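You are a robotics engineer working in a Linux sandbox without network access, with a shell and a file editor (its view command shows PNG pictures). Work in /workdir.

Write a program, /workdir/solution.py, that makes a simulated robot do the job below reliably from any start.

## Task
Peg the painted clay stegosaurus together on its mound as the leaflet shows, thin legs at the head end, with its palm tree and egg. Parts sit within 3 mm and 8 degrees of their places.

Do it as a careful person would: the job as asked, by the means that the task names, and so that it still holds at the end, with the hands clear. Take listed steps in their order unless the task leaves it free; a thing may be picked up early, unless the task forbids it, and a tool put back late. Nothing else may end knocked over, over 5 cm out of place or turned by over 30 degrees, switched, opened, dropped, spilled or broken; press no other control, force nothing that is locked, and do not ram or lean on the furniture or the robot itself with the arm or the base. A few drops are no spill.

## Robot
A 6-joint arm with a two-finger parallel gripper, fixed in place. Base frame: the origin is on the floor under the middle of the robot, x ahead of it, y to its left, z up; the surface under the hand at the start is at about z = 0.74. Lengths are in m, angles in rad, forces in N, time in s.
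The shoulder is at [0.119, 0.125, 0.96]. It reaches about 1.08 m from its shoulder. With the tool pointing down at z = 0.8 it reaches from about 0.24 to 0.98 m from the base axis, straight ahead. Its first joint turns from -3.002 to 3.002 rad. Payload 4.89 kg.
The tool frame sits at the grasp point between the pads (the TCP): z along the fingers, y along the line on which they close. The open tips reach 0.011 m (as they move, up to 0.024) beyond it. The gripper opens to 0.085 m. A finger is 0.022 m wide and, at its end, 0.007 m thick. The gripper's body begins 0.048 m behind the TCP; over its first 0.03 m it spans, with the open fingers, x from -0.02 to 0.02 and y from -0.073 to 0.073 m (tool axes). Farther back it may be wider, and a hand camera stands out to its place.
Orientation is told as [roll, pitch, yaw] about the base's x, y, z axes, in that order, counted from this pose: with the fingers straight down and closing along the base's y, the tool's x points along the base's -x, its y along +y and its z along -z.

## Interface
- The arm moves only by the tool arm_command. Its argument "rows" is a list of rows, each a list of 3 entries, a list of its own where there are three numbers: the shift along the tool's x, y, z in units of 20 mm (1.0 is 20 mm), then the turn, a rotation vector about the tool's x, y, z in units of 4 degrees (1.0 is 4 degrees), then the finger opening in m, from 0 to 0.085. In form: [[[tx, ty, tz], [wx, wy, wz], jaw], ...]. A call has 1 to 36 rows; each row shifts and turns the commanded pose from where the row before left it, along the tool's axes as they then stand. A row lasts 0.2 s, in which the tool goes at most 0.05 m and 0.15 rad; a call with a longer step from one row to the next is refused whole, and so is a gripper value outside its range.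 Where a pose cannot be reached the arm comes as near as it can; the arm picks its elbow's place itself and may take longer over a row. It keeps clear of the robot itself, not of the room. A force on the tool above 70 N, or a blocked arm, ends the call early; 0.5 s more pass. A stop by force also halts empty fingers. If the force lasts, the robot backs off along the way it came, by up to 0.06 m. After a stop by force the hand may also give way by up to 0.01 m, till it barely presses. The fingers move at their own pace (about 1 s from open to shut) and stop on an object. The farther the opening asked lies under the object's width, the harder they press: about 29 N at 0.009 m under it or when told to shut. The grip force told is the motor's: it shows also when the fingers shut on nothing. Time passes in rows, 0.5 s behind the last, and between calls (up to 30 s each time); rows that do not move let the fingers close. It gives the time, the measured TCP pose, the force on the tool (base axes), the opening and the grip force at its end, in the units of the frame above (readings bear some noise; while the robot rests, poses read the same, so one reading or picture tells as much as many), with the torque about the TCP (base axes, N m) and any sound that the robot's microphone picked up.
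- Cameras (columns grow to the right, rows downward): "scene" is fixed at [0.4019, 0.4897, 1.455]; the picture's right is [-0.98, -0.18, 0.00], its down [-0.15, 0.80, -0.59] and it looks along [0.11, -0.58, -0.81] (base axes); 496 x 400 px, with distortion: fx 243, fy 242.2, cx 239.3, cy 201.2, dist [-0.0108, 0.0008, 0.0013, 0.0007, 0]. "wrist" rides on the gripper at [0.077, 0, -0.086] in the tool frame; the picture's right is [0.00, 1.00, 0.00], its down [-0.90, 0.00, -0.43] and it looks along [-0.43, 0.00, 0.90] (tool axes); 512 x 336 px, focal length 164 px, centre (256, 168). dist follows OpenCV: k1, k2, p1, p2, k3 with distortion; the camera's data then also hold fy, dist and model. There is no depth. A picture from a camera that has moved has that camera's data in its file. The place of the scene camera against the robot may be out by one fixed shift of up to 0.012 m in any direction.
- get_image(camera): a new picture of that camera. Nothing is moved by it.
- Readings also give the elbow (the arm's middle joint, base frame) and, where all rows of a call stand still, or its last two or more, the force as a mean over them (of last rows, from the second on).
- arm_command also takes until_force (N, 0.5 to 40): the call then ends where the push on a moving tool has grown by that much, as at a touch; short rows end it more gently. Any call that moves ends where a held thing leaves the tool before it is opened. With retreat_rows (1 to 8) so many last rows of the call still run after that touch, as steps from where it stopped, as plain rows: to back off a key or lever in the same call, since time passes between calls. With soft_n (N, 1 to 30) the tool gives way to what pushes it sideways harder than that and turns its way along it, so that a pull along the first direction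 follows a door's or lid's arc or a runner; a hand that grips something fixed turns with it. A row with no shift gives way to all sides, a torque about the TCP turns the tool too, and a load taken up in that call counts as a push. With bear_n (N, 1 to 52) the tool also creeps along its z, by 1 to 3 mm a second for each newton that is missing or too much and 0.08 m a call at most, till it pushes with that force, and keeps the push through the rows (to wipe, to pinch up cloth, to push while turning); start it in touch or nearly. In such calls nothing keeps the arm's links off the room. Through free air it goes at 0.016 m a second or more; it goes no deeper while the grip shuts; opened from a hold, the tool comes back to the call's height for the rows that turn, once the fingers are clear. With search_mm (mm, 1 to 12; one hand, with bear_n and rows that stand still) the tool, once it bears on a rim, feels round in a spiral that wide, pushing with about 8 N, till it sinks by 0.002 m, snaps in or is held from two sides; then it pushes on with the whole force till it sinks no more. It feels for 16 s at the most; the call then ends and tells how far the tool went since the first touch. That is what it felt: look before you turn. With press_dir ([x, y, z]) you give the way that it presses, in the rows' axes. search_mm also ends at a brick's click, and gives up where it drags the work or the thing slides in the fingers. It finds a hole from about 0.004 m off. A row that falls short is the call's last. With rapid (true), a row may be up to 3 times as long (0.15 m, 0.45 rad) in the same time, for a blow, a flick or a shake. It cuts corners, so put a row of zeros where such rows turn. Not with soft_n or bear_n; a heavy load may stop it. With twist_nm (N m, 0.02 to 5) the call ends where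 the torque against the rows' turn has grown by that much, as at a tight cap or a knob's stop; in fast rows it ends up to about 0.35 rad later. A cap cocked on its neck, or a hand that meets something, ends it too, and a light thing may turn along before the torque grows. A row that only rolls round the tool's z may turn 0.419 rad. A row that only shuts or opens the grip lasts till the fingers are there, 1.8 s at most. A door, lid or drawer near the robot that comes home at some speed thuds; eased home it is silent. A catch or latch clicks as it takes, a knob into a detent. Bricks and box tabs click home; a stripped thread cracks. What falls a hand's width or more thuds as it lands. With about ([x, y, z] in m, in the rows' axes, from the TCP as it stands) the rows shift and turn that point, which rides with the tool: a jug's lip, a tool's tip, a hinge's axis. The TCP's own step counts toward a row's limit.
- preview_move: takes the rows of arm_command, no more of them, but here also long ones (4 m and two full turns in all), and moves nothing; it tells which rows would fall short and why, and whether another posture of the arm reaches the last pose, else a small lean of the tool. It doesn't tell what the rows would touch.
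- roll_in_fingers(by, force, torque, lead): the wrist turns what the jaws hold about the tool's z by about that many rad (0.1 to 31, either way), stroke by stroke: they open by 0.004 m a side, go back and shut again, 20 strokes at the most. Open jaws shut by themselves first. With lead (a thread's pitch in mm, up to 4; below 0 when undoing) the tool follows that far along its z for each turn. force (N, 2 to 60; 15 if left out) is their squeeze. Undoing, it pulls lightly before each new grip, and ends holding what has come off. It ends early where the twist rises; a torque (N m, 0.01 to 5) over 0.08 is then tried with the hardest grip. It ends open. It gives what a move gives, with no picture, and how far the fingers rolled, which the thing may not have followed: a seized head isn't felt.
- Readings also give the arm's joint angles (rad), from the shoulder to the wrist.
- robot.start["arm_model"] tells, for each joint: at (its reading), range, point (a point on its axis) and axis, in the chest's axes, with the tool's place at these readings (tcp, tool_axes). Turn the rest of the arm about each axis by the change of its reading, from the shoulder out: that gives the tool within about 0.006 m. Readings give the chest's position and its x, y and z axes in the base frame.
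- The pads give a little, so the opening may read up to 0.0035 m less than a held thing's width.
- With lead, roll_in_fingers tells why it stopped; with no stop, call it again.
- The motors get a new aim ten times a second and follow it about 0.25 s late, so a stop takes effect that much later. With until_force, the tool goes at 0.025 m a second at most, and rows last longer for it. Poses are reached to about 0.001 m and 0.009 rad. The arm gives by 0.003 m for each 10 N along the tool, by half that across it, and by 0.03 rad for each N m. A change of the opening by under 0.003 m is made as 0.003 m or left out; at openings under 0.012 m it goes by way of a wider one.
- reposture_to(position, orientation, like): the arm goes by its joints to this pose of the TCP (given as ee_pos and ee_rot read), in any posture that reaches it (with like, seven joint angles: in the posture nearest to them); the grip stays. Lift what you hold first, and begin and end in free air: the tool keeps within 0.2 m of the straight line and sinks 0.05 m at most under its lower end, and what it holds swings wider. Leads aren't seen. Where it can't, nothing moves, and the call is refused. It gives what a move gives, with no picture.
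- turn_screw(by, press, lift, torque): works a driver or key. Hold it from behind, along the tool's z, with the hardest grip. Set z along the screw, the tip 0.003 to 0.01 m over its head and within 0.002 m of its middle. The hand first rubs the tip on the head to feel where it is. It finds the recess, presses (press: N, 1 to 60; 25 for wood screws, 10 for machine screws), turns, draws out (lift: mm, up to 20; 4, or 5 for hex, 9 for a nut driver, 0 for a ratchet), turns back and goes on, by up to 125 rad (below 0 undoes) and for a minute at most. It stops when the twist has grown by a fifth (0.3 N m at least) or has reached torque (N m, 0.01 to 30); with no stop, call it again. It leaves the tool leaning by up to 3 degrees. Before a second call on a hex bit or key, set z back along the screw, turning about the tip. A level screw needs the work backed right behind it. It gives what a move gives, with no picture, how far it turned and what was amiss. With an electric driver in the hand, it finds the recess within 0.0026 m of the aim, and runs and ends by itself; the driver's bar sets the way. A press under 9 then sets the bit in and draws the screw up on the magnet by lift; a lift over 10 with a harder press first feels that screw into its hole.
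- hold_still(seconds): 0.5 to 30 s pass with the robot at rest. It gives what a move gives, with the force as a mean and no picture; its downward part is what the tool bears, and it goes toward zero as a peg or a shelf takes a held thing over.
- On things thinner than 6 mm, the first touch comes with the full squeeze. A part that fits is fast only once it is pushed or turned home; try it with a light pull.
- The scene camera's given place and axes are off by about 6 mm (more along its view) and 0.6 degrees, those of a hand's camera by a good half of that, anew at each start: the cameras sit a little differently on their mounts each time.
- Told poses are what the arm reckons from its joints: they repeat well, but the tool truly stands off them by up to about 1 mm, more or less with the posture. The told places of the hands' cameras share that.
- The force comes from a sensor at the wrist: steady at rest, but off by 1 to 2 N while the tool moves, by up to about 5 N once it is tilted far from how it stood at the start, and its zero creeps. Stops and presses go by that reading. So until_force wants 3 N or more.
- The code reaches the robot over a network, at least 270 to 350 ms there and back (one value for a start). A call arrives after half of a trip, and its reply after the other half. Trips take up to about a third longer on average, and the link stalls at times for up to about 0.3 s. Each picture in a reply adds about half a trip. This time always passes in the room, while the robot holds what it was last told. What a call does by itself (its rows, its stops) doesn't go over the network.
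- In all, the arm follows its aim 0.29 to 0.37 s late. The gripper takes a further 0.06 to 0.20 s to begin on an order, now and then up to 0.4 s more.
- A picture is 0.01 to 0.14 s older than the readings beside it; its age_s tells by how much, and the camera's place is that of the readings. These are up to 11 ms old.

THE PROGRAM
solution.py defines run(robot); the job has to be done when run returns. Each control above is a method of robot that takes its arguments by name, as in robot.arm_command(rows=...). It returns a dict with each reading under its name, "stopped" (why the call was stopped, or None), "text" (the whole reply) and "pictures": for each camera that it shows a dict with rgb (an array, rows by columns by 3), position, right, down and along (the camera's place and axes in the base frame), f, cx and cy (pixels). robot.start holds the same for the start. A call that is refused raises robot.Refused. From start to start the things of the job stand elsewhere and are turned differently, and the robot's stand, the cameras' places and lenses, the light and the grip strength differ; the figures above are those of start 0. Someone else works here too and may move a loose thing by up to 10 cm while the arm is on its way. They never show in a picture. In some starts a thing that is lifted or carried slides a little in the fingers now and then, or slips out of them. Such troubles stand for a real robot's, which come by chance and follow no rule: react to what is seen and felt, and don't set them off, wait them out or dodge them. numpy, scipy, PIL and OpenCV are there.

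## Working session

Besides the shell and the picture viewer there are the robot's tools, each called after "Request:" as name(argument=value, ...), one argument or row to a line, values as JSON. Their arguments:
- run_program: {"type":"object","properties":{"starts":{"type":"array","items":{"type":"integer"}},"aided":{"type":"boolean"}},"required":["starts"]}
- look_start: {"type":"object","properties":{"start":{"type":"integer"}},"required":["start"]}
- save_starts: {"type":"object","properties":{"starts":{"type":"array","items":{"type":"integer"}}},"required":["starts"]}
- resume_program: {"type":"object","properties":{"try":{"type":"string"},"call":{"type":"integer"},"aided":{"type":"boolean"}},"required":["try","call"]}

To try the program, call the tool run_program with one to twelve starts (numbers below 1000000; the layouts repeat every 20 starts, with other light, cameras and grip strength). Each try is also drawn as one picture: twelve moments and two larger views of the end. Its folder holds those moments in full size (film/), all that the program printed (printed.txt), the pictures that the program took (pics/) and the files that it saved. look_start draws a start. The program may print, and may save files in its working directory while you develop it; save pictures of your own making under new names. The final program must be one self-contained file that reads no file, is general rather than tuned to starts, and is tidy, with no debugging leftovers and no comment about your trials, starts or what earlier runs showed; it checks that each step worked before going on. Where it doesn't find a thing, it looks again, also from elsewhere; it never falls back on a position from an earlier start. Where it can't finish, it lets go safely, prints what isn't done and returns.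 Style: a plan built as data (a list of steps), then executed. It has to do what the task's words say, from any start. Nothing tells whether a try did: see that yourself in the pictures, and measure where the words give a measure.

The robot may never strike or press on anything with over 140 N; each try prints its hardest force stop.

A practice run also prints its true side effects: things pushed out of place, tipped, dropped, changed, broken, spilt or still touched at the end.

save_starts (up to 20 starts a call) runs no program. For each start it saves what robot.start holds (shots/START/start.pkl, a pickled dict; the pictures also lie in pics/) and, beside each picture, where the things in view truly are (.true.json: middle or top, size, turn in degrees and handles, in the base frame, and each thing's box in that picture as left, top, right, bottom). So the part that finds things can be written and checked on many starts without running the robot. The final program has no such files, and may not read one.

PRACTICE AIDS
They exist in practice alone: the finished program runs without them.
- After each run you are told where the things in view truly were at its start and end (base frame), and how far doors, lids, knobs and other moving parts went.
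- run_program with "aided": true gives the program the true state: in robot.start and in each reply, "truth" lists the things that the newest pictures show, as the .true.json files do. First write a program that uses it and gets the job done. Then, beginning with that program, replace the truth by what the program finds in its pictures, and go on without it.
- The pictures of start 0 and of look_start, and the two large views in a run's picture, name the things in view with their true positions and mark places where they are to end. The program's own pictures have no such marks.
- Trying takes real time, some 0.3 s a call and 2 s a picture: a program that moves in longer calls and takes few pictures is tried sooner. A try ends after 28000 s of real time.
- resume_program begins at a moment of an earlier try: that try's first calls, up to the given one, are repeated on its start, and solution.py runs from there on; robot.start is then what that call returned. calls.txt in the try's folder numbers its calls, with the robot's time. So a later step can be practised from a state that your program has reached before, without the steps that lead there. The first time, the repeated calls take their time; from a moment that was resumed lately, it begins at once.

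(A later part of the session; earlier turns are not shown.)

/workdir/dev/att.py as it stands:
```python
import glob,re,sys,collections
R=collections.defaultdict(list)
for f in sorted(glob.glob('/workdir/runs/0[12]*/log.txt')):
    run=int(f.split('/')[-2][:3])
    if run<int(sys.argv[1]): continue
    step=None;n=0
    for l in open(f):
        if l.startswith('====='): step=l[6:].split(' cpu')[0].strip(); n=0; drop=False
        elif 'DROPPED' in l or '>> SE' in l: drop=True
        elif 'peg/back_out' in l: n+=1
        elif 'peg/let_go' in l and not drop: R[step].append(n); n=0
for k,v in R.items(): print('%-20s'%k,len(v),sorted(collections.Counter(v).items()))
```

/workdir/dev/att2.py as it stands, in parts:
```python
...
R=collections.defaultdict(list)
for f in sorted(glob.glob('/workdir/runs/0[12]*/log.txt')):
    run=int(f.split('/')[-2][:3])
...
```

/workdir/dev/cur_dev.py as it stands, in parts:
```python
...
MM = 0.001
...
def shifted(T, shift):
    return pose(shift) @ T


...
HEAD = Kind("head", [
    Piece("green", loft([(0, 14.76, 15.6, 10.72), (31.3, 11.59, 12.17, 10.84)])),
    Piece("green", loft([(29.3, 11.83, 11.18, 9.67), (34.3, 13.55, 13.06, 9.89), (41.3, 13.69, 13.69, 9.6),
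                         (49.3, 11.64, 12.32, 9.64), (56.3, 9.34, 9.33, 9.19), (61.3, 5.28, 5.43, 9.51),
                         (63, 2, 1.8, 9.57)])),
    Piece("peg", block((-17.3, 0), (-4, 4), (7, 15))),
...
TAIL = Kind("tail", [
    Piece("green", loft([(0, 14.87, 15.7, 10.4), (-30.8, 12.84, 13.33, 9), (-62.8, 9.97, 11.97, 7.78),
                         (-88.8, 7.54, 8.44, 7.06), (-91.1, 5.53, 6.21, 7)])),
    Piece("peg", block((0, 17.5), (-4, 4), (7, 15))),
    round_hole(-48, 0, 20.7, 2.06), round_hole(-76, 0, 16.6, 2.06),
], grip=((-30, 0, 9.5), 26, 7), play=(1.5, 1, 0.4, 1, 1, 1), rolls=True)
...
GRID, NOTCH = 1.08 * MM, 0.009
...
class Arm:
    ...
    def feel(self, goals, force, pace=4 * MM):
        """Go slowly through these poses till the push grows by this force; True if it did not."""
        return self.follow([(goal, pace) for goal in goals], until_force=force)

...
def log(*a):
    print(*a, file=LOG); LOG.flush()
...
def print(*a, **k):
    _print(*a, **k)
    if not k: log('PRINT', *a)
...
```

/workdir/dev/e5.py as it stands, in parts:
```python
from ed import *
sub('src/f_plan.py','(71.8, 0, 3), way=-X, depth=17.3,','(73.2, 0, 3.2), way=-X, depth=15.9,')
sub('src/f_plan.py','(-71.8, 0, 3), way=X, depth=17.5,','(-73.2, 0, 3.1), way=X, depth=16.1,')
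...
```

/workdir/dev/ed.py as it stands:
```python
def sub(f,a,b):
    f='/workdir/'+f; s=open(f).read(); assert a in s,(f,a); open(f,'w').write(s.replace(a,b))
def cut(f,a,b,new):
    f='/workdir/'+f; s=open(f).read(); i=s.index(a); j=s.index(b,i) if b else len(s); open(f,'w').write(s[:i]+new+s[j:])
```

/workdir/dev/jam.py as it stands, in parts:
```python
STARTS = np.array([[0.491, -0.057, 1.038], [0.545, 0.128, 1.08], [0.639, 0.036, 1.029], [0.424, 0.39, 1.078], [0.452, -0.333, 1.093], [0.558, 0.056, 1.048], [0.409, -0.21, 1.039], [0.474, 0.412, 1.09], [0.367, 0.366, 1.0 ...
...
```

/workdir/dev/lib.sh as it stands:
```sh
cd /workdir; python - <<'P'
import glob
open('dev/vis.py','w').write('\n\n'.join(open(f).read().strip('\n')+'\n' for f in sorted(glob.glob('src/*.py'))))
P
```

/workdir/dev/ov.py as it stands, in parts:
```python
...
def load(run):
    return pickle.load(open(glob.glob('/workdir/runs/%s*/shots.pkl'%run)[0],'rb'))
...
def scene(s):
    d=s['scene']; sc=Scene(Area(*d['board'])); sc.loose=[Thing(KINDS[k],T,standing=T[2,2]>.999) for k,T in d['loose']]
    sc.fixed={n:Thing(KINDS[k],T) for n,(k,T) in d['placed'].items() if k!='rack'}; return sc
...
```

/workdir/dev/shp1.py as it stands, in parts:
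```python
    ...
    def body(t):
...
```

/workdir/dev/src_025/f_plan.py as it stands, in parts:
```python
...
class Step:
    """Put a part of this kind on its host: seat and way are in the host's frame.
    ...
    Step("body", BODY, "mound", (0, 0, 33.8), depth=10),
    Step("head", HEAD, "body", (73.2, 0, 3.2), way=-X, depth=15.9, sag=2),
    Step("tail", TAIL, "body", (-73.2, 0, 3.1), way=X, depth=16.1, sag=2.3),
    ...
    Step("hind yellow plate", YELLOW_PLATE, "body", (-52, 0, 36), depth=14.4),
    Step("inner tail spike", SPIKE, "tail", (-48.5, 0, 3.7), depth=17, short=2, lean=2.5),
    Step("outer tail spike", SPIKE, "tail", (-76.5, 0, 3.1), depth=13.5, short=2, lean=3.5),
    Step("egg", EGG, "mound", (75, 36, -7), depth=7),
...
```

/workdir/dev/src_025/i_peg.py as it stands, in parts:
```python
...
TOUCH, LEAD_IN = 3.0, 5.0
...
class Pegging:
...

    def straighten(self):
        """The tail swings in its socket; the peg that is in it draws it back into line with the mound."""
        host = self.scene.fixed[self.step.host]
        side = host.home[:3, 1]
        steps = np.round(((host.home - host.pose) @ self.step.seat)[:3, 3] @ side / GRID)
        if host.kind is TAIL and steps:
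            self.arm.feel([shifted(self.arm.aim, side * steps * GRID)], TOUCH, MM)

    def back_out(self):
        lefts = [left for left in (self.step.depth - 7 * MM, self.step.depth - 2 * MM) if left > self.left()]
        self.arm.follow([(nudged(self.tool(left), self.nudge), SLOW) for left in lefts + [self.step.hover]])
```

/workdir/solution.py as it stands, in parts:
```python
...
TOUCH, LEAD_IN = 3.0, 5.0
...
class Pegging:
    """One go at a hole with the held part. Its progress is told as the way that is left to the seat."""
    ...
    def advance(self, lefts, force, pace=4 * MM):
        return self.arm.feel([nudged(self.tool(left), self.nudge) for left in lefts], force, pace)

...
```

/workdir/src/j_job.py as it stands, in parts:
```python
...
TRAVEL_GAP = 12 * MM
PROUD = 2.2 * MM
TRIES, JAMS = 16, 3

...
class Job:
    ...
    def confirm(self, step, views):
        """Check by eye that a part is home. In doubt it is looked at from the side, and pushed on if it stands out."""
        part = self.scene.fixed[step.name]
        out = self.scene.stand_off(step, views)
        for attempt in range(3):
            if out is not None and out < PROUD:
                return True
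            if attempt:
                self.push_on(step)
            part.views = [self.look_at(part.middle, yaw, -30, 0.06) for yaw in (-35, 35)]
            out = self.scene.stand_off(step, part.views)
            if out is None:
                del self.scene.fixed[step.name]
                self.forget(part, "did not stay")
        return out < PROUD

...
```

```bash
cd /workdir/dev; cat > t39.py <<'E'
import glob,re,sys,pickle,numpy as np
for f in sorted(glob.glob('/workdir/runs/%s*/shots.pkl'%sys.argv[1])):
    S=pickle.load(open(f,'rb')); out=[]; last=None
    for s in S:
        c={t['name']:t for t in (s['truth'] or [])}
        t=c.get('green dinosaur tail'); b=c.get('green dinosaur body')
        if t and b and t['centre'][2]>.81 and not (s['held'] and s['held'][0]=='tail'):
            d=(round((t['centre'][0]-b['centre'][0])*1e3),round((b['centre'][1]-t['centre'][1])*1e3),round(b['centre'][1]*1e3))
            if d!=last: out.append('%s/%s:%d,%d,%d'%(''.join(w[0] for w in s['step'].split()),s['who'][-2][:3],*d)); last=d
    print(f.split('/')[-2],' '.join(out))
E
python t39.py 034 | cut -c1-420; awk '/===== inner tail spike/,/===== egg/' ../runs/034_start339/log.txt | grep -v "fit \['re" | cut -c1-200 | grep -A40 -m1 "peg/travel" | head -70
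```

```text
034_start102 t/att:-1,110,121 fyp/att:0,110,121 hop/att:-1,110,121 hyp/att:0,110,121 its/att:0,111,120
034_start106 t/att:-1,110,120 fop/att:0,110,120 its/att:1,110,120 ots/att:0,111,120
034_start110 t/att:-1,110,121 fyp/att:0,110,121 fop/att:-1,110,121 ots/att:-1,111,121
034_start229 t/att:-1,110,121 fyp/att:0,110,121 its/att:0,109,121 ots/sig:0,110,121
034_start257 t/att:0,110,120 fyp/att:-1,110,120 hop/att:0,110,120
034_start267 t/att:0,110,120 rp/att:0,110,121 hop/att:0,110,120 hyp/att:0,110,121 its/att:0,111,121 ots/att:-1,111,120
034_start282 t/att:-1,110,121 fyp/att:0,110,121 fop/att:-1,110,121 rp/att:0,110,121 ots/att:-1,110,121
034_start298 t/att:0,110,121 fop/att:0,110,120 rp/att:0,111,121 hop/att:1,110,120 its/att:0,111,120
034_start339 t/att:0,110,120 its/att:1,111,120 ots/sig:0,111,120 ots/att:1,112,120
034_start345 t/att:-1,110,120 fyp/att:0,110,120 fop/att:1,110,120 rp/att:0,110,120 hop/att:1,110,120 its/att:0,110,120
 535.9 peg/travel [738.   -4.2 882.8] yaw -90 lean [-0.7  7.4] e [ 0.2  0.  -0.3] F [-0.4  1.1  0.8] w 12.0  
 535.9 look 71 TRUTH cream tail spike [0.737, -0.002, 0.862] yaw -90.0 tilt 1
   fit ['sight', 'measure_host'] tail  v [71] sup 0.97 n 77 err 0.11 d [-0.91  0.23 -0.04] [-0.  -0.1 -0.4] at [737.4  10.3 820. ] hd 89.7
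   SIGHT spike true-believed [-1.1 -1.  -0.7] yaw -90.0 (0.1) tilt 1 (1.3) | as gripped  [-0.8 -0.8 -0.7]  | tail true-believed [-0.4 -0.3  0. ] yaw -90.0 (89.7) tilt 2 (2.3) 
 538.3 advance/feel [737.1  -4.8 875. ] yaw -90 lean [0.7 7.4] e [ 0.4 -0.2 -0.5] F [-0.4  0.7  0.5] w 12.0  
   tip miss [-0.43  0.39  0.5 ] steps [-0.  0. -0.] [1. 1. 0.]
 539.8 advance/feel [737.1  -5.  873.1] yaw -90 lean [0.3 7.7] e [ 0.4 -0.4 -0.2] F [0.4 0.8 0.6] w 12.0  
   tip miss [-0.14  0.38  0.19] steps [-0.  0. -0.] [1. 0. 0.]
 541.2 advance/feel [737.3  -5.2 871. ] yaw -90 lean [0.2 8.4] e [ 0.6 -0.6 -0.2] F [0.3 0.9 0.8] w 12.0  
   tip miss [-0.25  0.03  0.15] steps [-0.  0. -0.] [0. 0. 0.]
 543.0 advance/feel [737.2  -4.9 864.5] yaw -90 lean [0.2 8.5] e [ 0.5 -0.3  0. ] F [0.  2.4 1.2] w 12.0  
 545.1 advance/feel [737.3  -4.9 853. ] yaw -90 lean [0.2 8.4] e [ 0.6 -0.2 -1. ] F [0.5 1.3 0.8] w 12.0  
 546.9 straighten/feel [737.9  -5.5 853.1] yaw -90 lean [0.2 8.5] e [ 0.1 -0.8 -0.9] F [0.  1.3 1. ] w 12.0  
 548.3 let_go/grip [737.9  -5.5 853.1] yaw -90 lean [0.2 8.4] e [ 0.1 -0.8 -0.9] F [0.  0.7 0.8] w 20.4  
 550.6 peg/let_go [737.8  -5.2 891.2] yaw -90 lean [0.2 8.4] e [ 0.1 -0.5 -1. ] F [0.2 1.3 0.5] w 20.4  
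 550.6 look 72 TRUTH cream tail spike [0.737, -0.003, 0.832] yaw -90.0 tilt 3
   fit ['stand_off', 'measure_host'] tail  v [72] sup 1.00 n 113 err 0.04 d [-0.6  -0.32  0.2 ] [-0.4 -0.   0. ] at [737.8   9.8 820.2] hd 90.1
   fit ['stand_off', '<genexpr>'] tail spike  v [72] sup 1.00 n 28 err 0.07 d [-0.03 -0.96  0.25] [ 2.4 -0.3  0. ] at [737.7  -2.8 832.5] hd 0.7
   fit ['stand_off', '<genexpr>'] tail spike  v [72] sup 1.00 n 28 err 0.07 d [-0.03 -0.96  0.27] [ 2.4 -0.3  0. ] at [737.7  -2.8 832.5] hd 0.7
   OFF inner tail spike 1 0.3
===== outer tail spike cpu 37.0
   way ('[ 0.  0. 41.] rv[ -0.  -0. -90.]', 'w 12', 'spin -90')
 556.1 close_on/travel [ 643.8 -185.6  832.8] yaw -90 lean [ 0.1 -0.1] e [ 0.4 -0.4  0.1] F [0.4 1.2 0.7] w 27.7  
 556.1 look 73 TRUTH cream tail spike [0.643, -0.185, 0.774] yaw -90.0 tilt 0
 560.5 go_down/feel [ 643.9 -185.8  794. ] yaw -90 lean [ 0.1 -0.1] e [ 0.6 -0.5 -0.3] F [-0.1  1.   0.1] w 27.7  
 560.5 look 74 TRUTH cream tail spike [0.643, -0.185, 0.774] yaw -90.0 tilt 0
 562.5 pick/close_on [ 642.4 -185.8  794.1] yaw -90 lean [ 0.1 -0.1] e [ 0.2 -0.5 -0.2] F [0.3 0.9 0.3] w 27.7  
 564.1 close_on/grip [ 642.4 -185.8  794. ] yaw -90 lean [ 0.1 -0.1] e [ 0.2 -0.5 -0.3] F [0.  0.7 0.1] w 12.0  
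 570.3 peg/travel [738.7 -29.6 877.1] yaw -90 lean [ 0.3 -1.5] e [ 0.9 -0.7 -0.2] F [-0.3  1.3  0.3] w 12.0  
 570.3 look 75 TRUTH cream tail spike [0.738, -0.029, 0.858] yaw -90.0 tilt 4
   fit ['sight', 'measure_host'] tail  v [75] sup 0.99 n 134 err 0.08 d [-0.63 -0.16  0.09] [-0.3 -0.   0.1] at [737.7   9.9 820.1] hd 90.1
   SIGHT spike true-believed [-0.6  0.   0.1] yaw -90.0 (-0.1) tilt 4 (5.7) | as gripped  [-0.8  0.4 -0.1]  | tail true-believed [ 0.3 -0.9 -1.1] yaw -90.0 (90.1) tilt 3 (2.0) 
 573.1 advance/feel [738.9 -31.3 868.8] yaw -90 lean [-1.2  2.3] e [ 0.5 -0.5 -0.8] F [0.1 1.4 1. ] w 12.0  
   tip miss [-0.66  0.61  0.81] steps [-0.  0. -0.] [1. 1. 0.]
 574.5 advance/feel [739.  -31.4 867.8] yaw -90 lean [-2.   2.9] e [ 0.6 -0.6 -0.7] F [-0.1  1.1  0.4] w 12.0  
   tip miss [-0.19  0.21 -0.42] steps [-0.  0. -0.] [0. 0. 0.]
 576.7 advance/feel [739.  -32.  859.7] yaw -90 lean [-2.   2.8] e [ 0.6 -0.9  0. ] F [-0.2 -0.7  2.5] w 12.0  
 579.2 peg/back_out [739.3 -30.9 877.6] yaw -90 lean [-2.   2.9] e [ 0.9 -0.3 -0.6] F [-0.2  1.1  0.1] w 12.0  
 579.2 look 76 TRUTH cream tail spike [0.738, -0.029, 0.858] yaw -90.0 tilt 3
   fit ['sight', 'measure_host'] tail  v [76] sup 0.98 n 144 err 0.42 d [-1.09 -0.35 -0.2 ] [ 0.1 -0.1 -0.3] at [737.2   9.7 819.8] hd 89.7
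   SIGHT spike true-believed [-0.7 -0.2 -0.5] yaw -90.0 (-0.2) tilt 3 (0.9) | as gripped  [-0.6  0.3 -0.6]  | tail true-believed [-0.2 -0.7 -0.8] yaw -90.0 (89.7) tilt 3 (2.4) 
```

```bash
cd /workdir/dev; cat > t40.py <<'E'
import glob,re,sys,collections,numpy as np
A=collections.defaultdict(list);B=collections.defaultdict(list)
for f in sorted(glob.glob('/workdir/runs/0*/log.txt')):
    if f.split('/')[-2][:3] not in sys.argv[1:]: continue
    L=open(f).read(); a,_,b=L.partition('===== inspect')
    for D,T in ((A,a),(B,b)):
        for n,k,v in re.findall(r'OFF (.*?) (\d) (\S+)\n',T): D[n].append(np.nan if v=='None' else float(v))
for n in A:
    f=lambda x:'n %d none %d mean %.2f sd %.2f [%.1f %.1f]'%(len(x),np.isnan(x).sum(),np.nanmean(x),np.nanstd(x),np.nanmin(x),np.nanmax(x)) if len(x) else ''
    print('%-20s'%n,f(A[n]),' | ',f(B[n]))
E
python t40.py 023 024 034; sed -i 's#runs/0\[12\]\*#runs/0*#' att.py; echo 034; python att.py 34; echo; cat att2.py | head -20
```

```text
front right leg      n 27 none 0 mean -0.33 sd 0.54 [-1.7 0.3]  |  
hind right leg       n 27 none 0 mean -0.91 sd 0.50 [-1.9 -0.1]  |  
front left leg       n 26 none 0 mean 0.42 sd 0.50 [-0.6 1.2]  |  
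hind left leg        n 26 none 0 mean -0.17 sd 0.52 [-0.9 1.2]  |  
body                 n 26 none 0 mean -0.38 sd 0.20 [-0.8 -0.1]  |  n 26 none 0 mean -0.14 sd 0.21 [-0.5 0.3]
head                 n 26 none 0 mean -0.73 sd 0.27 [-1.3 -0.1]  |  n 26 none 0 mean -0.88 sd 0.20 [-1.4 -0.4]
tail                 n 26 none 0 mean -0.06 sd 0.19 [-0.5 0.3]  |  n 26 none 0 mean 0.29 sd 0.57 [-0.4 1.5]
front yellow plate   n 26 none 0 mean 0.71 sd 0.67 [-0.8 1.8]  |  n 26 none 0 mean -0.28 sd 0.47 [-1.0 0.6]
front orange plate   n 34 none 0 mean 1.17 sd 1.34 [-1.2 3.6]  |  n 26 none 0 mean -0.53 sd 0.16 [-0.9 -0.2]
red plate            n 33 none 0 mean 1.24 sd 0.99 [-0.6 3.0]  |  n 26 none 0 mean -0.46 sd 0.23 [-1.0 -0.1]
hind orange plate    n 30 none 0 mean 1.26 sd 0.93 [-0.9 2.9]  |  n 26 none 0 mean -0.04 sd 0.29 [-0.6 0.7]
hind yellow plate    n 26 none 0 mean 0.96 sd 0.72 [-0.4 2.0]  |  n 26 none 0 mean 0.30 sd 0.29 [-0.7 0.7]
inner tail spike     n 26 none 0 mean 0.53 sd 0.56 [-1.0 2.0]  |  n 26 none 0 mean 1.16 sd 0.19 [0.7 1.6]
outer tail spike     n 44 none 0 mean 2.16 sd 0.98 [0.2 4.3]  |  n 27 none 0 mean 1.82 sd 0.19 [1.5 2.2]
egg                  n 26 none 0 mean -0.01 sd 0.26 [-0.5 0.5]  |  n 26 none 0 mean 0.07 sd 0.23 [-0.4 0.5]
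palm trunk           n 27 none 0 mean 0.84 sd 1.05 [-1.1 2.5]  |  n 26 none 0 mean -3.72 sd 3.05 [-10.8 -0.9]
palm crown           n 26 none 0 mean 0.45 sd 0.58 [-0.6 1.5]  |  n 26 none 0 mean -0.15 sd 0.33 [-0.6 0.9]
034
front right leg      10 [(0, 10)]
hind right leg       10 [(0, 10)]
front left leg       10 [(0, 10)]
hind left leg        10 [(0, 9), (1, 1)]
head                 9 [(0, 7), (1, 2)]
tail                 8 [(0, 7), (1, 1)]
front yellow plate   10 [(0, 10)]
front orange plate   10 [(0, 10)]
red plate            10 [(0, 9), (1, 1)]
hind orange plate    10 [(0, 9), (1, 1)]
hind yellow plate    10 [(0, 10)]
inner tail spike     10 [(0, 10)]
outer tail spike     10 [(0, 9), (1, 1)]
egg                  10 [(0, 10)]
palm trunk           10 [(0, 10)]
palm crown           10 [(0, 10)]
body                 9 [(0, 9)]

import glob,re,sys,collections,numpy as np
np.set_printoptions(precision=2,suppress=True)
def arr(s): return np.array([float(x) for x in s.split()])
R=collections.defaultdict(list)
for f in sorted(glob.glob('/workdir/runs/0[12]*/log.txt')):
    run=int(f.split('/')[-2][:3])
    if run<12: continue
    step=None
    for l in open(f):
        if l.startswith('====='): step=l[6:].split(' cpu')[0].strip(); n=0; drop=False; seq=None
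        elif 'DROPPED' in l or '>> SE' in l: drop=True
        elif 'SIGHT' in l:
            m=re.findall(r'true-believed \[([^\]]*)\]',l); tb=[arr(x) for x in m]; seq=[]
        elif 'advance/feel' in l and seq is not None:
            m=re.findall(r'\[([^\]]*)\]',l); seq.append((arr(m[0]),arr(m[3])))
        elif ('peg/back_out' in l or 'let_go/grip' in l) and seq and not drop:
            if n==0: R[step].append((f.split('/')[-2],'back_out' not in l,tb,seq))
            n+=1; seq=None
for k in sys.argv[1:]:
    print(k)
```

```bash
cd /workdir && python - <<'E'
import sys; sys.path.insert(0,'dev')
from ed import *
f='src/f_plan.py'
sub(f,'Step("head", HEAD, "body", (73.2, 0, 3.2), way=-X, depth=15.9, sag=2)','Step("head", HEAD, "body", (72.4, 0, 3.2), way=-X, depth=16.6, sag=2)')
sub(f,'(-48.5, 0, 3.7), depth=17, short=2','(-48.5, 0, 4.1), depth=16.6, short=2')
sub(f,'(-76.5, 0, 3.1), depth=13.5, short=2','(-76.5, 0, 4.1), depth=12.5, short=2')
cut('src/i_peg.py','    def straighten(self):','    def back_out','''    def straighten(self):
        """The tail is loose in its socket; the peg that is in it draws it into line and back against the body."""
        host = self.scene.fixed[self.step.host]
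        if host.kind is TAIL:
            ahead, side = host.home[:3, :2].T
            steps = np.round(((host.home - host.pose) @ self.step.seat)[:3, 3] @ side / GRID)
            self.arm.feel([shifted(self.arm.aim, (steps * side + 2 * ahead) * GRID)], TOUCH, MM)

''')
f='src/j_job.py'
sub(f,"PROUD = 2.2 * MM\n","SNUG, PROUD = 1.3 * MM, 2.2 * MM\n")
sub(f,'''        """Check by eye that a part is home. In doubt it is looked at from the side, and pushed on if it stands out."""
''','''        """Check by eye that a part is home. In doubt it is looked at from the side, and pushed on if it stands out.

        A level peg that has wedged feels like one that is home, so it is held to the closer limit.
        """
''')
sub(f,"if out is not None and out < PROUD:","if out is not None and out < (SNUG if step.level else PROUD):")
E
cat dev/jam.py; cat dev/build.sh; cat dev/fin.py
```

```text
STARTS = np.array([[0.491, -0.057, 1.038], [0.545, 0.128, 1.08], [0.639, 0.036, 1.029], [0.424, 0.39, 1.078], [0.452, -0.333, 1.093], [0.558, 0.056, 1.048], [0.409, -0.21, 1.039], [0.474, 0.412, 1.09], [0.367, 0.366, 1.0], [0.586, -0.141, 1.087], [0.382, -0.26, 1.077], [0.512, 0.344, 1.018], [0.388, 0.493, 1.083], [0.293, 0.371, 0.997], [0.584, -0.13, 1.052], [0.543, -0.141, 1.101], [0.43, 0.364, 1.003], [0.383, 0.435, 1.066], [0.62, 0.023, 1.054], [0.432, -0.302, 1.086]])
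JAMS_AT = {0: ['front right leg'], 1: ['body', 'head'], 2: ['tail', 'red plate'], 3: ['inner tail spike', 'egg', 'palm trunk', 'palm crown'], 4: ['hind left leg', 'front yellow plate', 'outer tail spike']}
_enter = Pegging.enter
def enter(self):
    if self.step.name in ST['jam'] and ST['job'].jams == 0 and self.step in PLAN and ST['mode'] != 0:
        self.line_up(); return False
    return _enter(self)
Pegging.enter = enter
_sv = Job.survey
def survey(self):
    _sv(self)
    if ST['mode'] == 0 and not ST.get('did'):
        ST['did'] = 1; m = self.scene.fixed['mound']; m.pose = m.home = shifted(m.pose, (0.01, 0.05, 0))
Job.survey = survey
_run2 = run
SEARCH = SEARCH[:4]
def run(robot):
    global STOP_AT
    ST['mode'] = int(np.linalg.norm(STARTS - robot.start['ee_pos'], axis=1).argmin())
    ST['jam'] = JAMS_AT[ST['mode']]; log('MODE', ST['mode'])
    if ST['mode'] == 0: STOP_AT = 'front left leg'
    _run2(robot)
# usage: build.sh final | build.sh dev [stop step name]
cd /workdir; bash dev/lib.sh; cp dev/vis.py solution.py
if [ "$1" = dev ]; then cat dev/hooks.py >> solution.py; echo "STOP_AT = '$2'" >> solution.py; fi
python -m py_compile solution.py && wc -l solution.py
import pickle,glob,sys,numpy as np
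# last known truth of placed things per run
for f in sorted(sum([glob.glob('/workdir/runs/%s*/shots.pkl'%a) for a in sys.argv[1:]],[])):
    S=pickle.load(open(f,'rb')); last=None
    for s in S:
        if s['truth'] and len([t for t in s['truth'] if 'spike' in t['name'] and t['centre'][2]>.81])>0 and s['step'] in('palm crown','palm trunk','egg'): last=s['truth']
    if not last: print(f); continue
    g=lambda k:sorted([t for t in last if k in t['name'] and t['centre'][2]>.8],key=lambda t:-t['centre'][1])
    fm=lambda t:'%d,%d,%d t%d'%(*[round(c*1e3) for c in t['centre']],t['tilt'])
    print(f.split('/')[-2][4:],'B',[fm(t)+' y%s'%t['yaw'] for t in g('body')],'T',[fm(t)+' y%s'%t['yaw'] for t in g('dinosaur tail')],'S',[fm(t) for t in g('spike')],'P',[t['tilt'] for t in g('plate')])
```

```bash
cd /workdir && head -1 dev/jam.py > dev/short.py && cat >> dev/short.py <<'E'
_dh = Pegging.drive_home
def drive_home(self):
    if self.step.level and ST['mode'] % 2 and self.step.name not in ST['done']:
        ST['done'].append(self.step.name); log('  SABOTAGE short')
        self.advance([self.step.depth - 7 * MM, (2.2 + 0.4 * ST['mode'] % 4) * MM], LEAD_IN); return True
    return _dh(self)
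Pegging.drive_home = drive_home
_run2 = run
def run(robot):
    ST['mode'] = int(np.linalg.norm(STARTS - robot.start['ee_pos'], axis=1).argmin()); ST['done'] = []; log('MODE', ST['mode'])
    _run2(robot)
E
bash dev/build.sh dev && cat dev/short.py >> solution.py && python -m py_compile solution.py
```

```text
2203 solution.py
```

Request:
run_program(
  starts=[60,61,62,63,64,65,66,67],
  aided=true,
)

```text
start 60: the program ran to its end; ended at 635 s after 320 calls; force stops 0; side effects: none; picture: runs/038_start60/film.png
truly, at the start (base frame, m): thin green leg middle [0.578, 0.225, 0.782], turned -90.0 degrees; thin green leg middle [0.578, 0.125, 0.782], turned -90.0 degrees; thick green leg middle [0.578, 0.075, 0.782], turned -90.0 degrees; thick green leg middle [0.578, 0.175, 0.782], turned -90.0 degrees; green dinosaur body middle [0.773, 0.365, 0.78], turned -90.0 degrees; green dinosaur head middle [0.588, 0.378, 0.765], turned -90.0 degrees; green dinosaur tail middle [0.678, 0.363, 0.764], turned -90.0 degrees; yellow back plate middle [0.583, -0.065, 0.771], turned -90.0 degrees; orange back plate middle [0.583, -0.185, 0.774], turned -90.0 degrees; red back plate middle [0.643, -0.065, 0.778], turned -90.0 degrees; orange back plate middle [0.583, -0.125, 0.774], turned -90.0 degrees; yellow back plate middle [0.643, -0.125, 0.771], turned -90.0 degrees; cream tail spike middle [0.643, -0.185, 0.774], turned -90.0 degrees; cream tail spike middle [0.578, -0.005, 0.774], turned -90.0 degrees; brown palm trunk middle [0.728, -0.065, 0.814], turned -90.0 degrees; green palm crown middle [0.793, -0.13, 0.765], turned -90.0 degrees
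truly, at the end (base frame, m): thin green leg middle [0.722, 0.15, 0.788], turned -90.0 degrees; thick green leg middle [0.722, 0.09, 0.788], turned -90.0 degrees; green dinosaur body middle [0.737, 0.121, 0.834], turned -90.0 degrees; green dinosaur head middle [0.737, 0.216, 0.821], turned -90.0 degrees; green dinosaur tail middle [0.738, 0.011, 0.82], turned -90.0 degrees; yellow back plate middle [0.737, 0.173, 0.86], turned -89.0 degrees; orange back plate middle [0.737, 0.094, 0.869], turned -87.0 degrees; red back plate middle [0.737, 0.121, 0.875], turned -88.0 degrees; orange back plate middle [0.737, 0.148, 0.869], turned -89.0 degrees; yellow back plate middle [0.737, 0.069, 0.86], turned -88.0 degrees; cream tail spike middle [0.739, -0.029, 0.831], turned -90.0 degrees; cream tail spike middle [0.738, -0.001, 0.832], turned -92.0 degrees; brown palm trunk middle [0.781, 0.039, 0.82], turned -89.0 degrees; green palm crown middle [0.781, 0.039, 0.885], turned -90.0 degrees; blue clay egg middle [0.702, 0.195, 0.778], turned -91.0 degrees; brown clay mound middle [0.738, 0.12, 0.762], turned -90.0 degrees
The stegosaurus is complete.

start 61: the program ran to its end; ended at 760 s after 353 calls; force stops 0; side effects: none; picture: runs/038_start61/film.png
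truly, at the start (base frame, m): thin green leg middle [0.578, 0.225, 0.782], turned -90.0 degrees; thin green leg middle [0.578, 0.125, 0.782], turned -90.0 degrees; thick green leg middle [0.578, 0.075, 0.782], turned -90.0 degrees; thick green leg middle [0.578, 0.175, 0.782], turned -90.0 degrees; green dinosaur body middle [0.773, 0.365, 0.78], turned -90.0 degrees; green dinosaur head middle [0.588, 0.378, 0.765], turned -90.0 degrees; green dinosaur tail middle [0.678, 0.363, 0.764], turned -90.0 degrees; yellow back plate middle [0.583, -0.065, 0.771], turned -90.0 degrees; orange back plate middle [0.583, -0.185, 0.774], turned -90.0 degrees; red back plate middle [0.643, -0.065, 0.778], turned -90.0 degrees; orange back plate middle [0.583, -0.125, 0.774], turned -90.0 degrees; yellow back plate middle [0.643, -0.125, 0.771], turned -90.0 degrees; cream tail spike middle [0.643, -0.185, 0.774], turned -90.0 degrees; cream tail spike middle [0.578, -0.005, 0.774], turned -90.0 degrees; brown palm trunk middle [0.728, -0.065, 0.814], turned -90.0 degrees; green palm crown middle [0.793, -0.13, 0.765], turned -90.0 degrees
truly, at the end (base frame, m): thin green leg middle [0.722, 0.151, 0.788], turned -90.0 degrees; thick green leg middle [0.722, 0.091, 0.788], turned -90.0 degrees; green dinosaur body middle [0.737, 0.122, 0.834], turned -90.0 degrees; green dinosaur head middle [0.738, 0.217, 0.821], turned -91.0 degrees; green dinosaur tail middle [0.737, 0.012, 0.82], turned -90.0 degrees; yellow back plate middle [0.737, 0.174, 0.86], turned -88.0 degrees; orange back plate middle [0.737, 0.095, 0.869], turned -90.0 degrees; red back plate middle [0.737, 0.122, 0.875], turned -88.0 degrees; orange back plate middle [0.737, 0.148, 0.869], turned -86.0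 degrees; yellow back plate middle [0.737, 0.07, 0.86], turned -87.0 degrees; cream tail spike middle [0.739, -0.028, 0.831], turned -93.0 degrees; cream tail spike middle [0.738, 0.0, 0.832], turned -88.0 degrees; brown palm trunk middle [0.781, 0.039, 0.82], turned -90.0 degrees; green palm crown middle [0.78, 0.039, 0.885], turned -90.0 degrees; blue clay egg middle [0.702, 0.196, 0.778], turned -90.0 degrees; brown clay mound middle [0.738, 0.121, 0.762], turned -90.0 degrees
head: the head was not where it had been seen
The stegosaurus is complete.

start 62: the program ran to its end; ended at 702 s after 343 calls; force stops 0; side effects: none; picture: runs/038_start62/film.png
truly, at the start (base frame, m): thin green leg middle [0.578, 0.225, 0.782], turned -90.0 degrees; thin green leg middle [0.578, 0.125, 0.782], turned -90.0 degrees; thick green leg middle [0.578, 0.075, 0.782], turned -90.0 degrees; thick green leg middle [0.578, 0.175, 0.782], turned -90.0 degrees; green dinosaur body middle [0.773, 0.365, 0.78], turned -90.0 degrees; green dinosaur head middle [0.588, 0.378, 0.765], turned -90.0 degrees; green dinosaur tail middle [0.678, 0.363, 0.764], turned -90.0 degrees; yellow back plate middle [0.583, -0.065, 0.771], turned -90.0 degrees; orange back plate middle [0.583, -0.185, 0.774], turned -90.0 degrees; red back plate middle [0.643, -0.065, 0.778], turned -90.0 degrees; orange back plate middle [0.583, -0.125, 0.774], turned -90.0 degrees; yellow back plate middle [0.643, -0.125, 0.771], turned -90.0 degrees; cream tail spike middle [0.643, -0.185, 0.774], turned -90.0 degrees; cream tail spike middle [0.578, -0.005, 0.774], turned -90.0 degrees; brown palm trunk middle [0.728, -0.065, 0.814], turned -90.0 degrees; green palm crown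 middle [0.793, -0.13, 0.765], turned -90.0 degrees
truly, at the end (base frame, m): thin green leg middle [0.722, 0.15, 0.788], turned -89.0 degrees; thick green leg middle [0.722, 0.09, 0.788], turned -90.0 degrees; green dinosaur body middle [0.737, 0.121, 0.834], turned -90.0 degrees; green dinosaur head middle [0.737, 0.217, 0.821], turned -89.0 degrees; green dinosaur tail middle [0.738, 0.011, 0.82], turned -90.0 degrees; yellow back plate middle [0.737, 0.173, 0.86], turned -91.0 degrees; orange back plate middle [0.737, 0.094, 0.869], turned -90.0 degrees; red back plate middle [0.737, 0.121, 0.875], turned -90.0 degrees; orange back plate middle [0.737, 0.148, 0.869], turned -91.0 degrees; yellow back plate middle [0.738, 0.069, 0.86], turned -90.0 degrees; cream tail spike middle [0.738, -0.029, 0.831], turned -90.0 degrees; cream tail spike middle [0.738, -0.001, 0.832], turned -92.0 degrees; brown palm trunk middle [0.781, 0.038, 0.82], turned -90.0 degrees; green palm crown middle [0.782, 0.038, 0.885], turned -90.0 degrees; blue clay egg middle [0.702, 0.195, 0.778], turned -90.0 degrees; brown clay mound middle [0.738, 0.12, 0.762], turned -90.0 degrees
The stegosaurus is complete.

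start 63: the program ran to its end; ended at 722 s after 336 calls; force stops 0; side effects: none; picture: runs/038_start63/film.png
truly, at the start (base frame, m): thin green leg middle [0.578, 0.225, 0.782], turned -90.0 degrees; thin green leg middle [0.578, 0.125, 0.782], turned -90.0 degrees; thick green leg middle [0.578, 0.075, 0.782], turned -90.0 degrees; thick green leg middle [0.578, 0.175, 0.782], turned -90.0 degrees; green dinosaur body middle [0.773, 0.365, 0.78], turned -90.0 degrees; green dinosaur head middle [0.588, 0.378, 0.765], turned -90.0 degrees; green dinosaur tail middle [0.678, 0.363, 0.764], turned -90.0 degrees; yellow back plate middle [0.583, -0.065, 0.771], turned -90.0 degrees; orange back plate middle [0.583, -0.185, 0.774], turned -90.0 degrees; red back plate middle [0.643, -0.065, 0.778], turned -90.0 degrees; orange back plate middle [0.583, -0.125, 0.774], turned -90.0 degrees; yellow back plate middle [0.643, -0.125, 0.771], turned -90.0 degrees; cream tail spike middle [0.643, -0.185, 0.774], turned -90.0 degrees; cream tail spike middle [0.578, -0.005, 0.774], turned -90.0 degrees; brown palm trunk middle [0.728, -0.065, 0.814], turned -90.0 degrees; green palm crown middle [0.793, -0.13, 0.765], turned -90.0 degrees
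truly, at the end (base frame, m): thin green leg middle [0.722, 0.151, 0.788], turned -90.0 degrees; thick green leg middle [0.722, 0.091, 0.788], turned -89.0 degrees; green dinosaur body middle [0.737, 0.121, 0.834], turned -90.0 degrees; green dinosaur head middle [0.737, 0.217, 0.821], turned -90.0 degrees; green dinosaur tail middle [0.737, 0.011, 0.82], turned -90.0 degrees; yellow back plate middle [0.737, 0.173, 0.86], turned -90.0 degrees; orange back plate middle [0.737, 0.094, 0.869], turned -89.0 degrees; red back plate middle [0.737, 0.122, 0.875], turned -90.0 degrees; orange back plate middle [0.737, 0.148, 0.869], turned -90.0 degrees; yellow back plate middle [0.737, 0.069, 0.86], turned -90.0 degrees; cream tail spike middle [0.738, -0.028, 0.831], turned -91.0 degrees; cream tail spike middle [0.738, 0.0, 0.832], turned -90.0 degrees; brown palm trunk middle [0.781, 0.038, 0.82], turned -99.0 degrees; green palm crown middle [0.78, 0.038, 0.885], turned -90.0 degrees; blue clay egg middle [0.702, 0.195, 0.778], turned -90.0 degrees; brown clay mound middle [0.738, 0.12, 0.762], turned -90.0 degrees
body: the body slipped out
The stegosaurus is complete.

start 64: the program ran to its end; ended at 689 s after 316 calls; force stops 0; side effects: none; picture: runs/038_start64/film.png
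truly, at the start (base frame, m): thin green leg middle [0.578, 0.225, 0.782], turned -90.0 degrees; thin green leg middle [0.578, 0.125, 0.782], turned -90.0 degrees; thick green leg middle [0.578, 0.075, 0.782], turned -90.0 degrees; thick green leg middle [0.578, 0.175, 0.782], turned -90.0 degrees; green dinosaur body middle [0.773, 0.365, 0.78], turned -90.0 degrees; green dinosaur head middle [0.588, 0.378, 0.765], turned -90.0 degrees; green dinosaur tail middle [0.678, 0.363, 0.764], turned -90.0 degrees; yellow back plate middle [0.583, -0.065, 0.771], turned -90.0 degrees; orange back plate middle [0.583, -0.185, 0.774], turned -90.0 degrees; red back plate middle [0.643, -0.065, 0.778], turned -90.0 degrees; orange back plate middle [0.583, -0.125, 0.774], turned -90.0 degrees; yellow back plate middle [0.643, -0.125, 0.771], turned -90.0 degrees; cream tail spike middle [0.578, -0.005, 0.774], turned -90.0 degrees; brown palm trunk middle [0.728, -0.065, 0.814], turned -90.0 degrees; green palm crown middle [0.793, -0.13, 0.765], turned -90.0 degrees; blue clay egg middle [0.728, -0.185, 0.772], turned -90.0 degrees
truly, at the end (base frame, m): thin green leg middle [0.723, 0.151, 0.788], turned -90.0 degrees; thick green leg middle [0.723, 0.091, 0.788], turned -90.0 degrees; green dinosaur body middle [0.738, 0.121, 0.834], turned -90.0 degrees; green dinosaur head middle [0.738, 0.217, 0.821], turned -91.0 degrees; green dinosaur tail middle [0.738, 0.011, 0.82], turned -90.0 degrees; yellow back plate middle [0.738, 0.174, 0.86], turned -91.0 degrees; orange back plate middle [0.738, 0.095, 0.869], turned -90.0 degrees; red back plate middle [0.738, 0.121, 0.875], turned -90.0 degrees; orange back plate middle [0.738, 0.149, 0.869], turned -90.0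 degrees; yellow back plate middle [0.738, 0.07, 0.86], turned -90.0 degrees; cream tail spike middle [0.738, -0.028, 0.831], turned -90.0 degrees; cream tail spike middle [0.738, 0.0, 0.832], turned -90.0 degrees; brown palm trunk middle [0.781, 0.038, 0.82], turned -90.0 degrees; green palm crown middle [0.78, 0.038, 0.885], turned -90.0 degrees; blue clay egg middle [0.702, 0.196, 0.778], turned -90.0 degrees; brown clay mound middle [0.738, 0.12, 0.762], turned -90.0 degrees
The stegosaurus is complete.

start 65: the program ran to its end; ended at 734 s after 356 calls; force stops 0; side effects: none; picture: runs/038_start65/film.png
truly, at the start (base frame, m): thin green leg middle [0.578, 0.225, 0.782], turned -90.0 degrees; thin green leg middle [0.578, 0.125, 0.782], turned -90.0 degrees; thick green leg middle [0.578, 0.075, 0.782], turned -90.0 degrees; thick green leg middle [0.578, 0.175, 0.782], turned -90.0 degrees; green dinosaur body middle [0.773, 0.365, 0.78], turned -90.0 degrees; green dinosaur head middle [0.588, 0.378, 0.765], turned -90.0 degrees; green dinosaur tail middle [0.678, 0.363, 0.764], turned -90.0 degrees; yellow back plate middle [0.583, -0.065, 0.771], turned -90.0 degrees; orange back plate middle [0.583, -0.185, 0.774], turned -90.0 degrees; red back plate middle [0.643, -0.065, 0.778], turned -90.0 degrees; orange back plate middle [0.583, -0.125, 0.774], turned -90.0 degrees; yellow back plate middle [0.643, -0.125, 0.771], turned -90.0 degrees; cream tail spike middle [0.643, -0.185, 0.774], turned -90.0 degrees; cream tail spike middle [0.578, -0.005, 0.774], turned -90.0 degrees; brown palm trunk middle [0.728, -0.065, 0.814], turned -90.0 degrees; green palm crown middle [0.793, -0.13, 0.765], turned -90.0 degrees
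truly, at the end (base frame, m): thin green leg middle [0.723, 0.15, 0.788], turned -88.0 degrees; thick green leg middle [0.723, 0.09, 0.788], turned -89.0 degrees; green dinosaur body middle [0.739, 0.121, 0.834], turned -90.0 degrees; green dinosaur head middle [0.74, 0.217, 0.821], turned -90.0 degrees; green dinosaur tail middle [0.739, 0.011, 0.82], turned -90.0 degrees; yellow back plate middle [0.739, 0.173, 0.86], turned -91.0 degrees; orange back plate middle [0.739, 0.094, 0.869], turned -91.0 degrees; red back plate middle [0.739, 0.121, 0.875], turned -90.0 degrees; orange back plate middle [0.739, 0.148, 0.869], turned -90.0 degrees; yellow back plate middle [0.739, 0.069, 0.86], turned -91.0 degrees; cream tail spike middle [0.738, -0.029, 0.831], turned -90.0 degrees; cream tail spike middle [0.738, -0.001, 0.832], turned -90.0 degrees; brown palm trunk middle [0.781, 0.038, 0.82], turned -90.0 degrees; green palm crown middle [0.781, 0.038, 0.885], turned -91.0 degrees; blue clay egg middle [0.702, 0.195, 0.778], turned -90.0 degrees; brown clay mound middle [0.738, 0.12, 0.762], turned -90.0 degrees
The stegosaurus is complete.

start 66: the program ran to its end; ended at 677 s after 315 calls; force stops 0; side effects: none; picture: runs/038_start66/film.png
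truly, at the start (base frame, m): thin green leg middle [0.578, 0.225, 0.782], turned -90.0 degrees; thin green leg middle [0.578, 0.125, 0.782], turned -90.0 degrees; thick green leg middle [0.578, 0.075, 0.782], turned -90.0 degrees; thick green leg middle [0.578, 0.175, 0.782], turned -90.0 degrees; green dinosaur body middle [0.773, 0.365, 0.78], turned -90.0 degrees; green dinosaur head middle [0.588, 0.378, 0.765], turned -90.0 degrees; green dinosaur tail middle [0.678, 0.363, 0.764], turned -90.0 degrees; yellow back plate middle [0.583, -0.065, 0.771], turned -90.0 degrees; orange back plate middle [0.583, -0.185, 0.774], turned -90.0 degrees; red back plate middle [0.643, -0.065, 0.778], turned -90.0 degrees; orange back plate middle [0.583, -0.125, 0.774], turned -90.0 degrees; yellow back plate middle [0.643, -0.125, 0.771], turned -90.0 degrees; cream tail spike middle [0.643, -0.185, 0.774], turned -90.0 degrees; cream tail spike middle [0.578, -0.005, 0.774], turned -90.0 degrees; brown palm trunk middle [0.728, -0.065, 0.814], turned -90.0 degrees; green palm crown middle [0.793, -0.13, 0.765], turned -90.0 degrees
truly, at the end (base frame, m): thin green leg middle [0.722, 0.15, 0.788], turned -90.0 degrees; thick green leg middle [0.722, 0.09, 0.788], turned -89.0 degrees; green dinosaur body middle [0.738, 0.121, 0.834], turned -90.0 degrees; green dinosaur head middle [0.738, 0.216, 0.821], turned -90.0 degrees; green dinosaur tail middle [0.737, 0.011, 0.82], turned -90.0 degrees; yellow back plate middle [0.738, 0.173, 0.86], turned -91.0 degrees; orange back plate middle [0.737, 0.094, 0.869], turned -91.0 degrees; red back plate middle [0.738, 0.12, 0.875], turned -89.0 degrees; orange back plate middle [0.738, 0.148, 0.869], turned -91.0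 degrees; yellow back plate middle [0.737, 0.068, 0.86], turned -90.0 degrees; cream tail spike middle [0.738, -0.029, 0.831], turned -90.0 degrees; cream tail spike middle [0.737, -0.001, 0.832], turned -91.0 degrees; brown palm trunk middle [0.781, 0.038, 0.82], turned -90.0 degrees; green palm crown middle [0.781, 0.038, 0.885], turned -90.0 degrees; blue clay egg middle [0.702, 0.195, 0.778], turned -90.0 degrees; brown clay mound middle [0.738, 0.12, 0.762], turned -90.0 degrees
tail: the tail was not where it had been seen
The stegosaurus is complete.

start 67: the program ran to its end; ended at 629 s after 299 calls; force stops 0; side effects: none; picture: runs/038_start67/film.png
truly, at the start (base frame, m): thin green leg middle [0.578, 0.225, 0.782], turned -90.0 degrees; thin green leg middle [0.578, 0.125, 0.782], turned -90.0 degrees; thick green leg middle [0.578, 0.075, 0.782], turned -90.0 degrees; thick green leg middle [0.578, 0.175, 0.782], turned -90.0 degrees; green dinosaur body middle [0.773, 0.365, 0.78], turned -90.0 degrees; green dinosaur head middle [0.588, 0.378, 0.765], turned -90.0 degrees; green dinosaur tail middle [0.678, 0.363, 0.764], turned -90.0 degrees; orange back plate middle [0.583, -0.185, 0.774], turned -90.0 degrees; yellow back plate middle [0.643, -0.125, 0.771], turned -90.0 degrees; cream tail spike middle [0.578, -0.005, 0.774], turned -90.0 degrees; brown palm trunk middle [0.728, -0.065, 0.814], turned -90.0 degrees; green palm crown middle [0.793, -0.13, 0.765], turned -90.0 degrees; blue clay egg middle [0.728, -0.185, 0.772], turned -90.0 degrees
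truly, at the end (base frame, m): thin green leg middle [0.722, 0.151, 0.788], turned -90.0 degrees; thick green leg middle [0.722, 0.091, 0.788], turned -90.0 degrees; green dinosaur body middle [0.738, 0.121, 0.834], turned -90.0 degrees; green dinosaur head middle [0.738, 0.217, 0.821], turned -90.0 degrees; green dinosaur tail middle [0.738, 0.011, 0.82], turned -90.0 degrees; yellow back plate middle [0.738, 0.174, 0.86], turned -90.0 degrees; orange back plate middle [0.738, 0.095, 0.869], turned -90.0 degrees; red back plate middle [0.738, 0.122, 0.875], turned -90.0 degrees; orange back plate middle [0.738, 0.149, 0.869], turned -89.0 degrees; yellow back plate middle [0.739, 0.069, 0.86], turned -90.0 degrees; cream tail spike middle [0.738, -0.028, 0.831], turned -90.0 degrees; cream tail spike middle [0.738, 0.0, 0.832], turned -90.0 degrees; brown palm trunk middle [0.781, 0.038, 0.82], turned -90.0 degrees; green palm crown middle [0.781, 0.038, 0.885], turned -90.0 degrees; blue clay egg middle [0.702, 0.195, 0.778], turned -90.0 degrees; brown clay mound middle [0.738, 0.12, 0.762], turned -90.0 degrees
The stegosaurus is complete.
```

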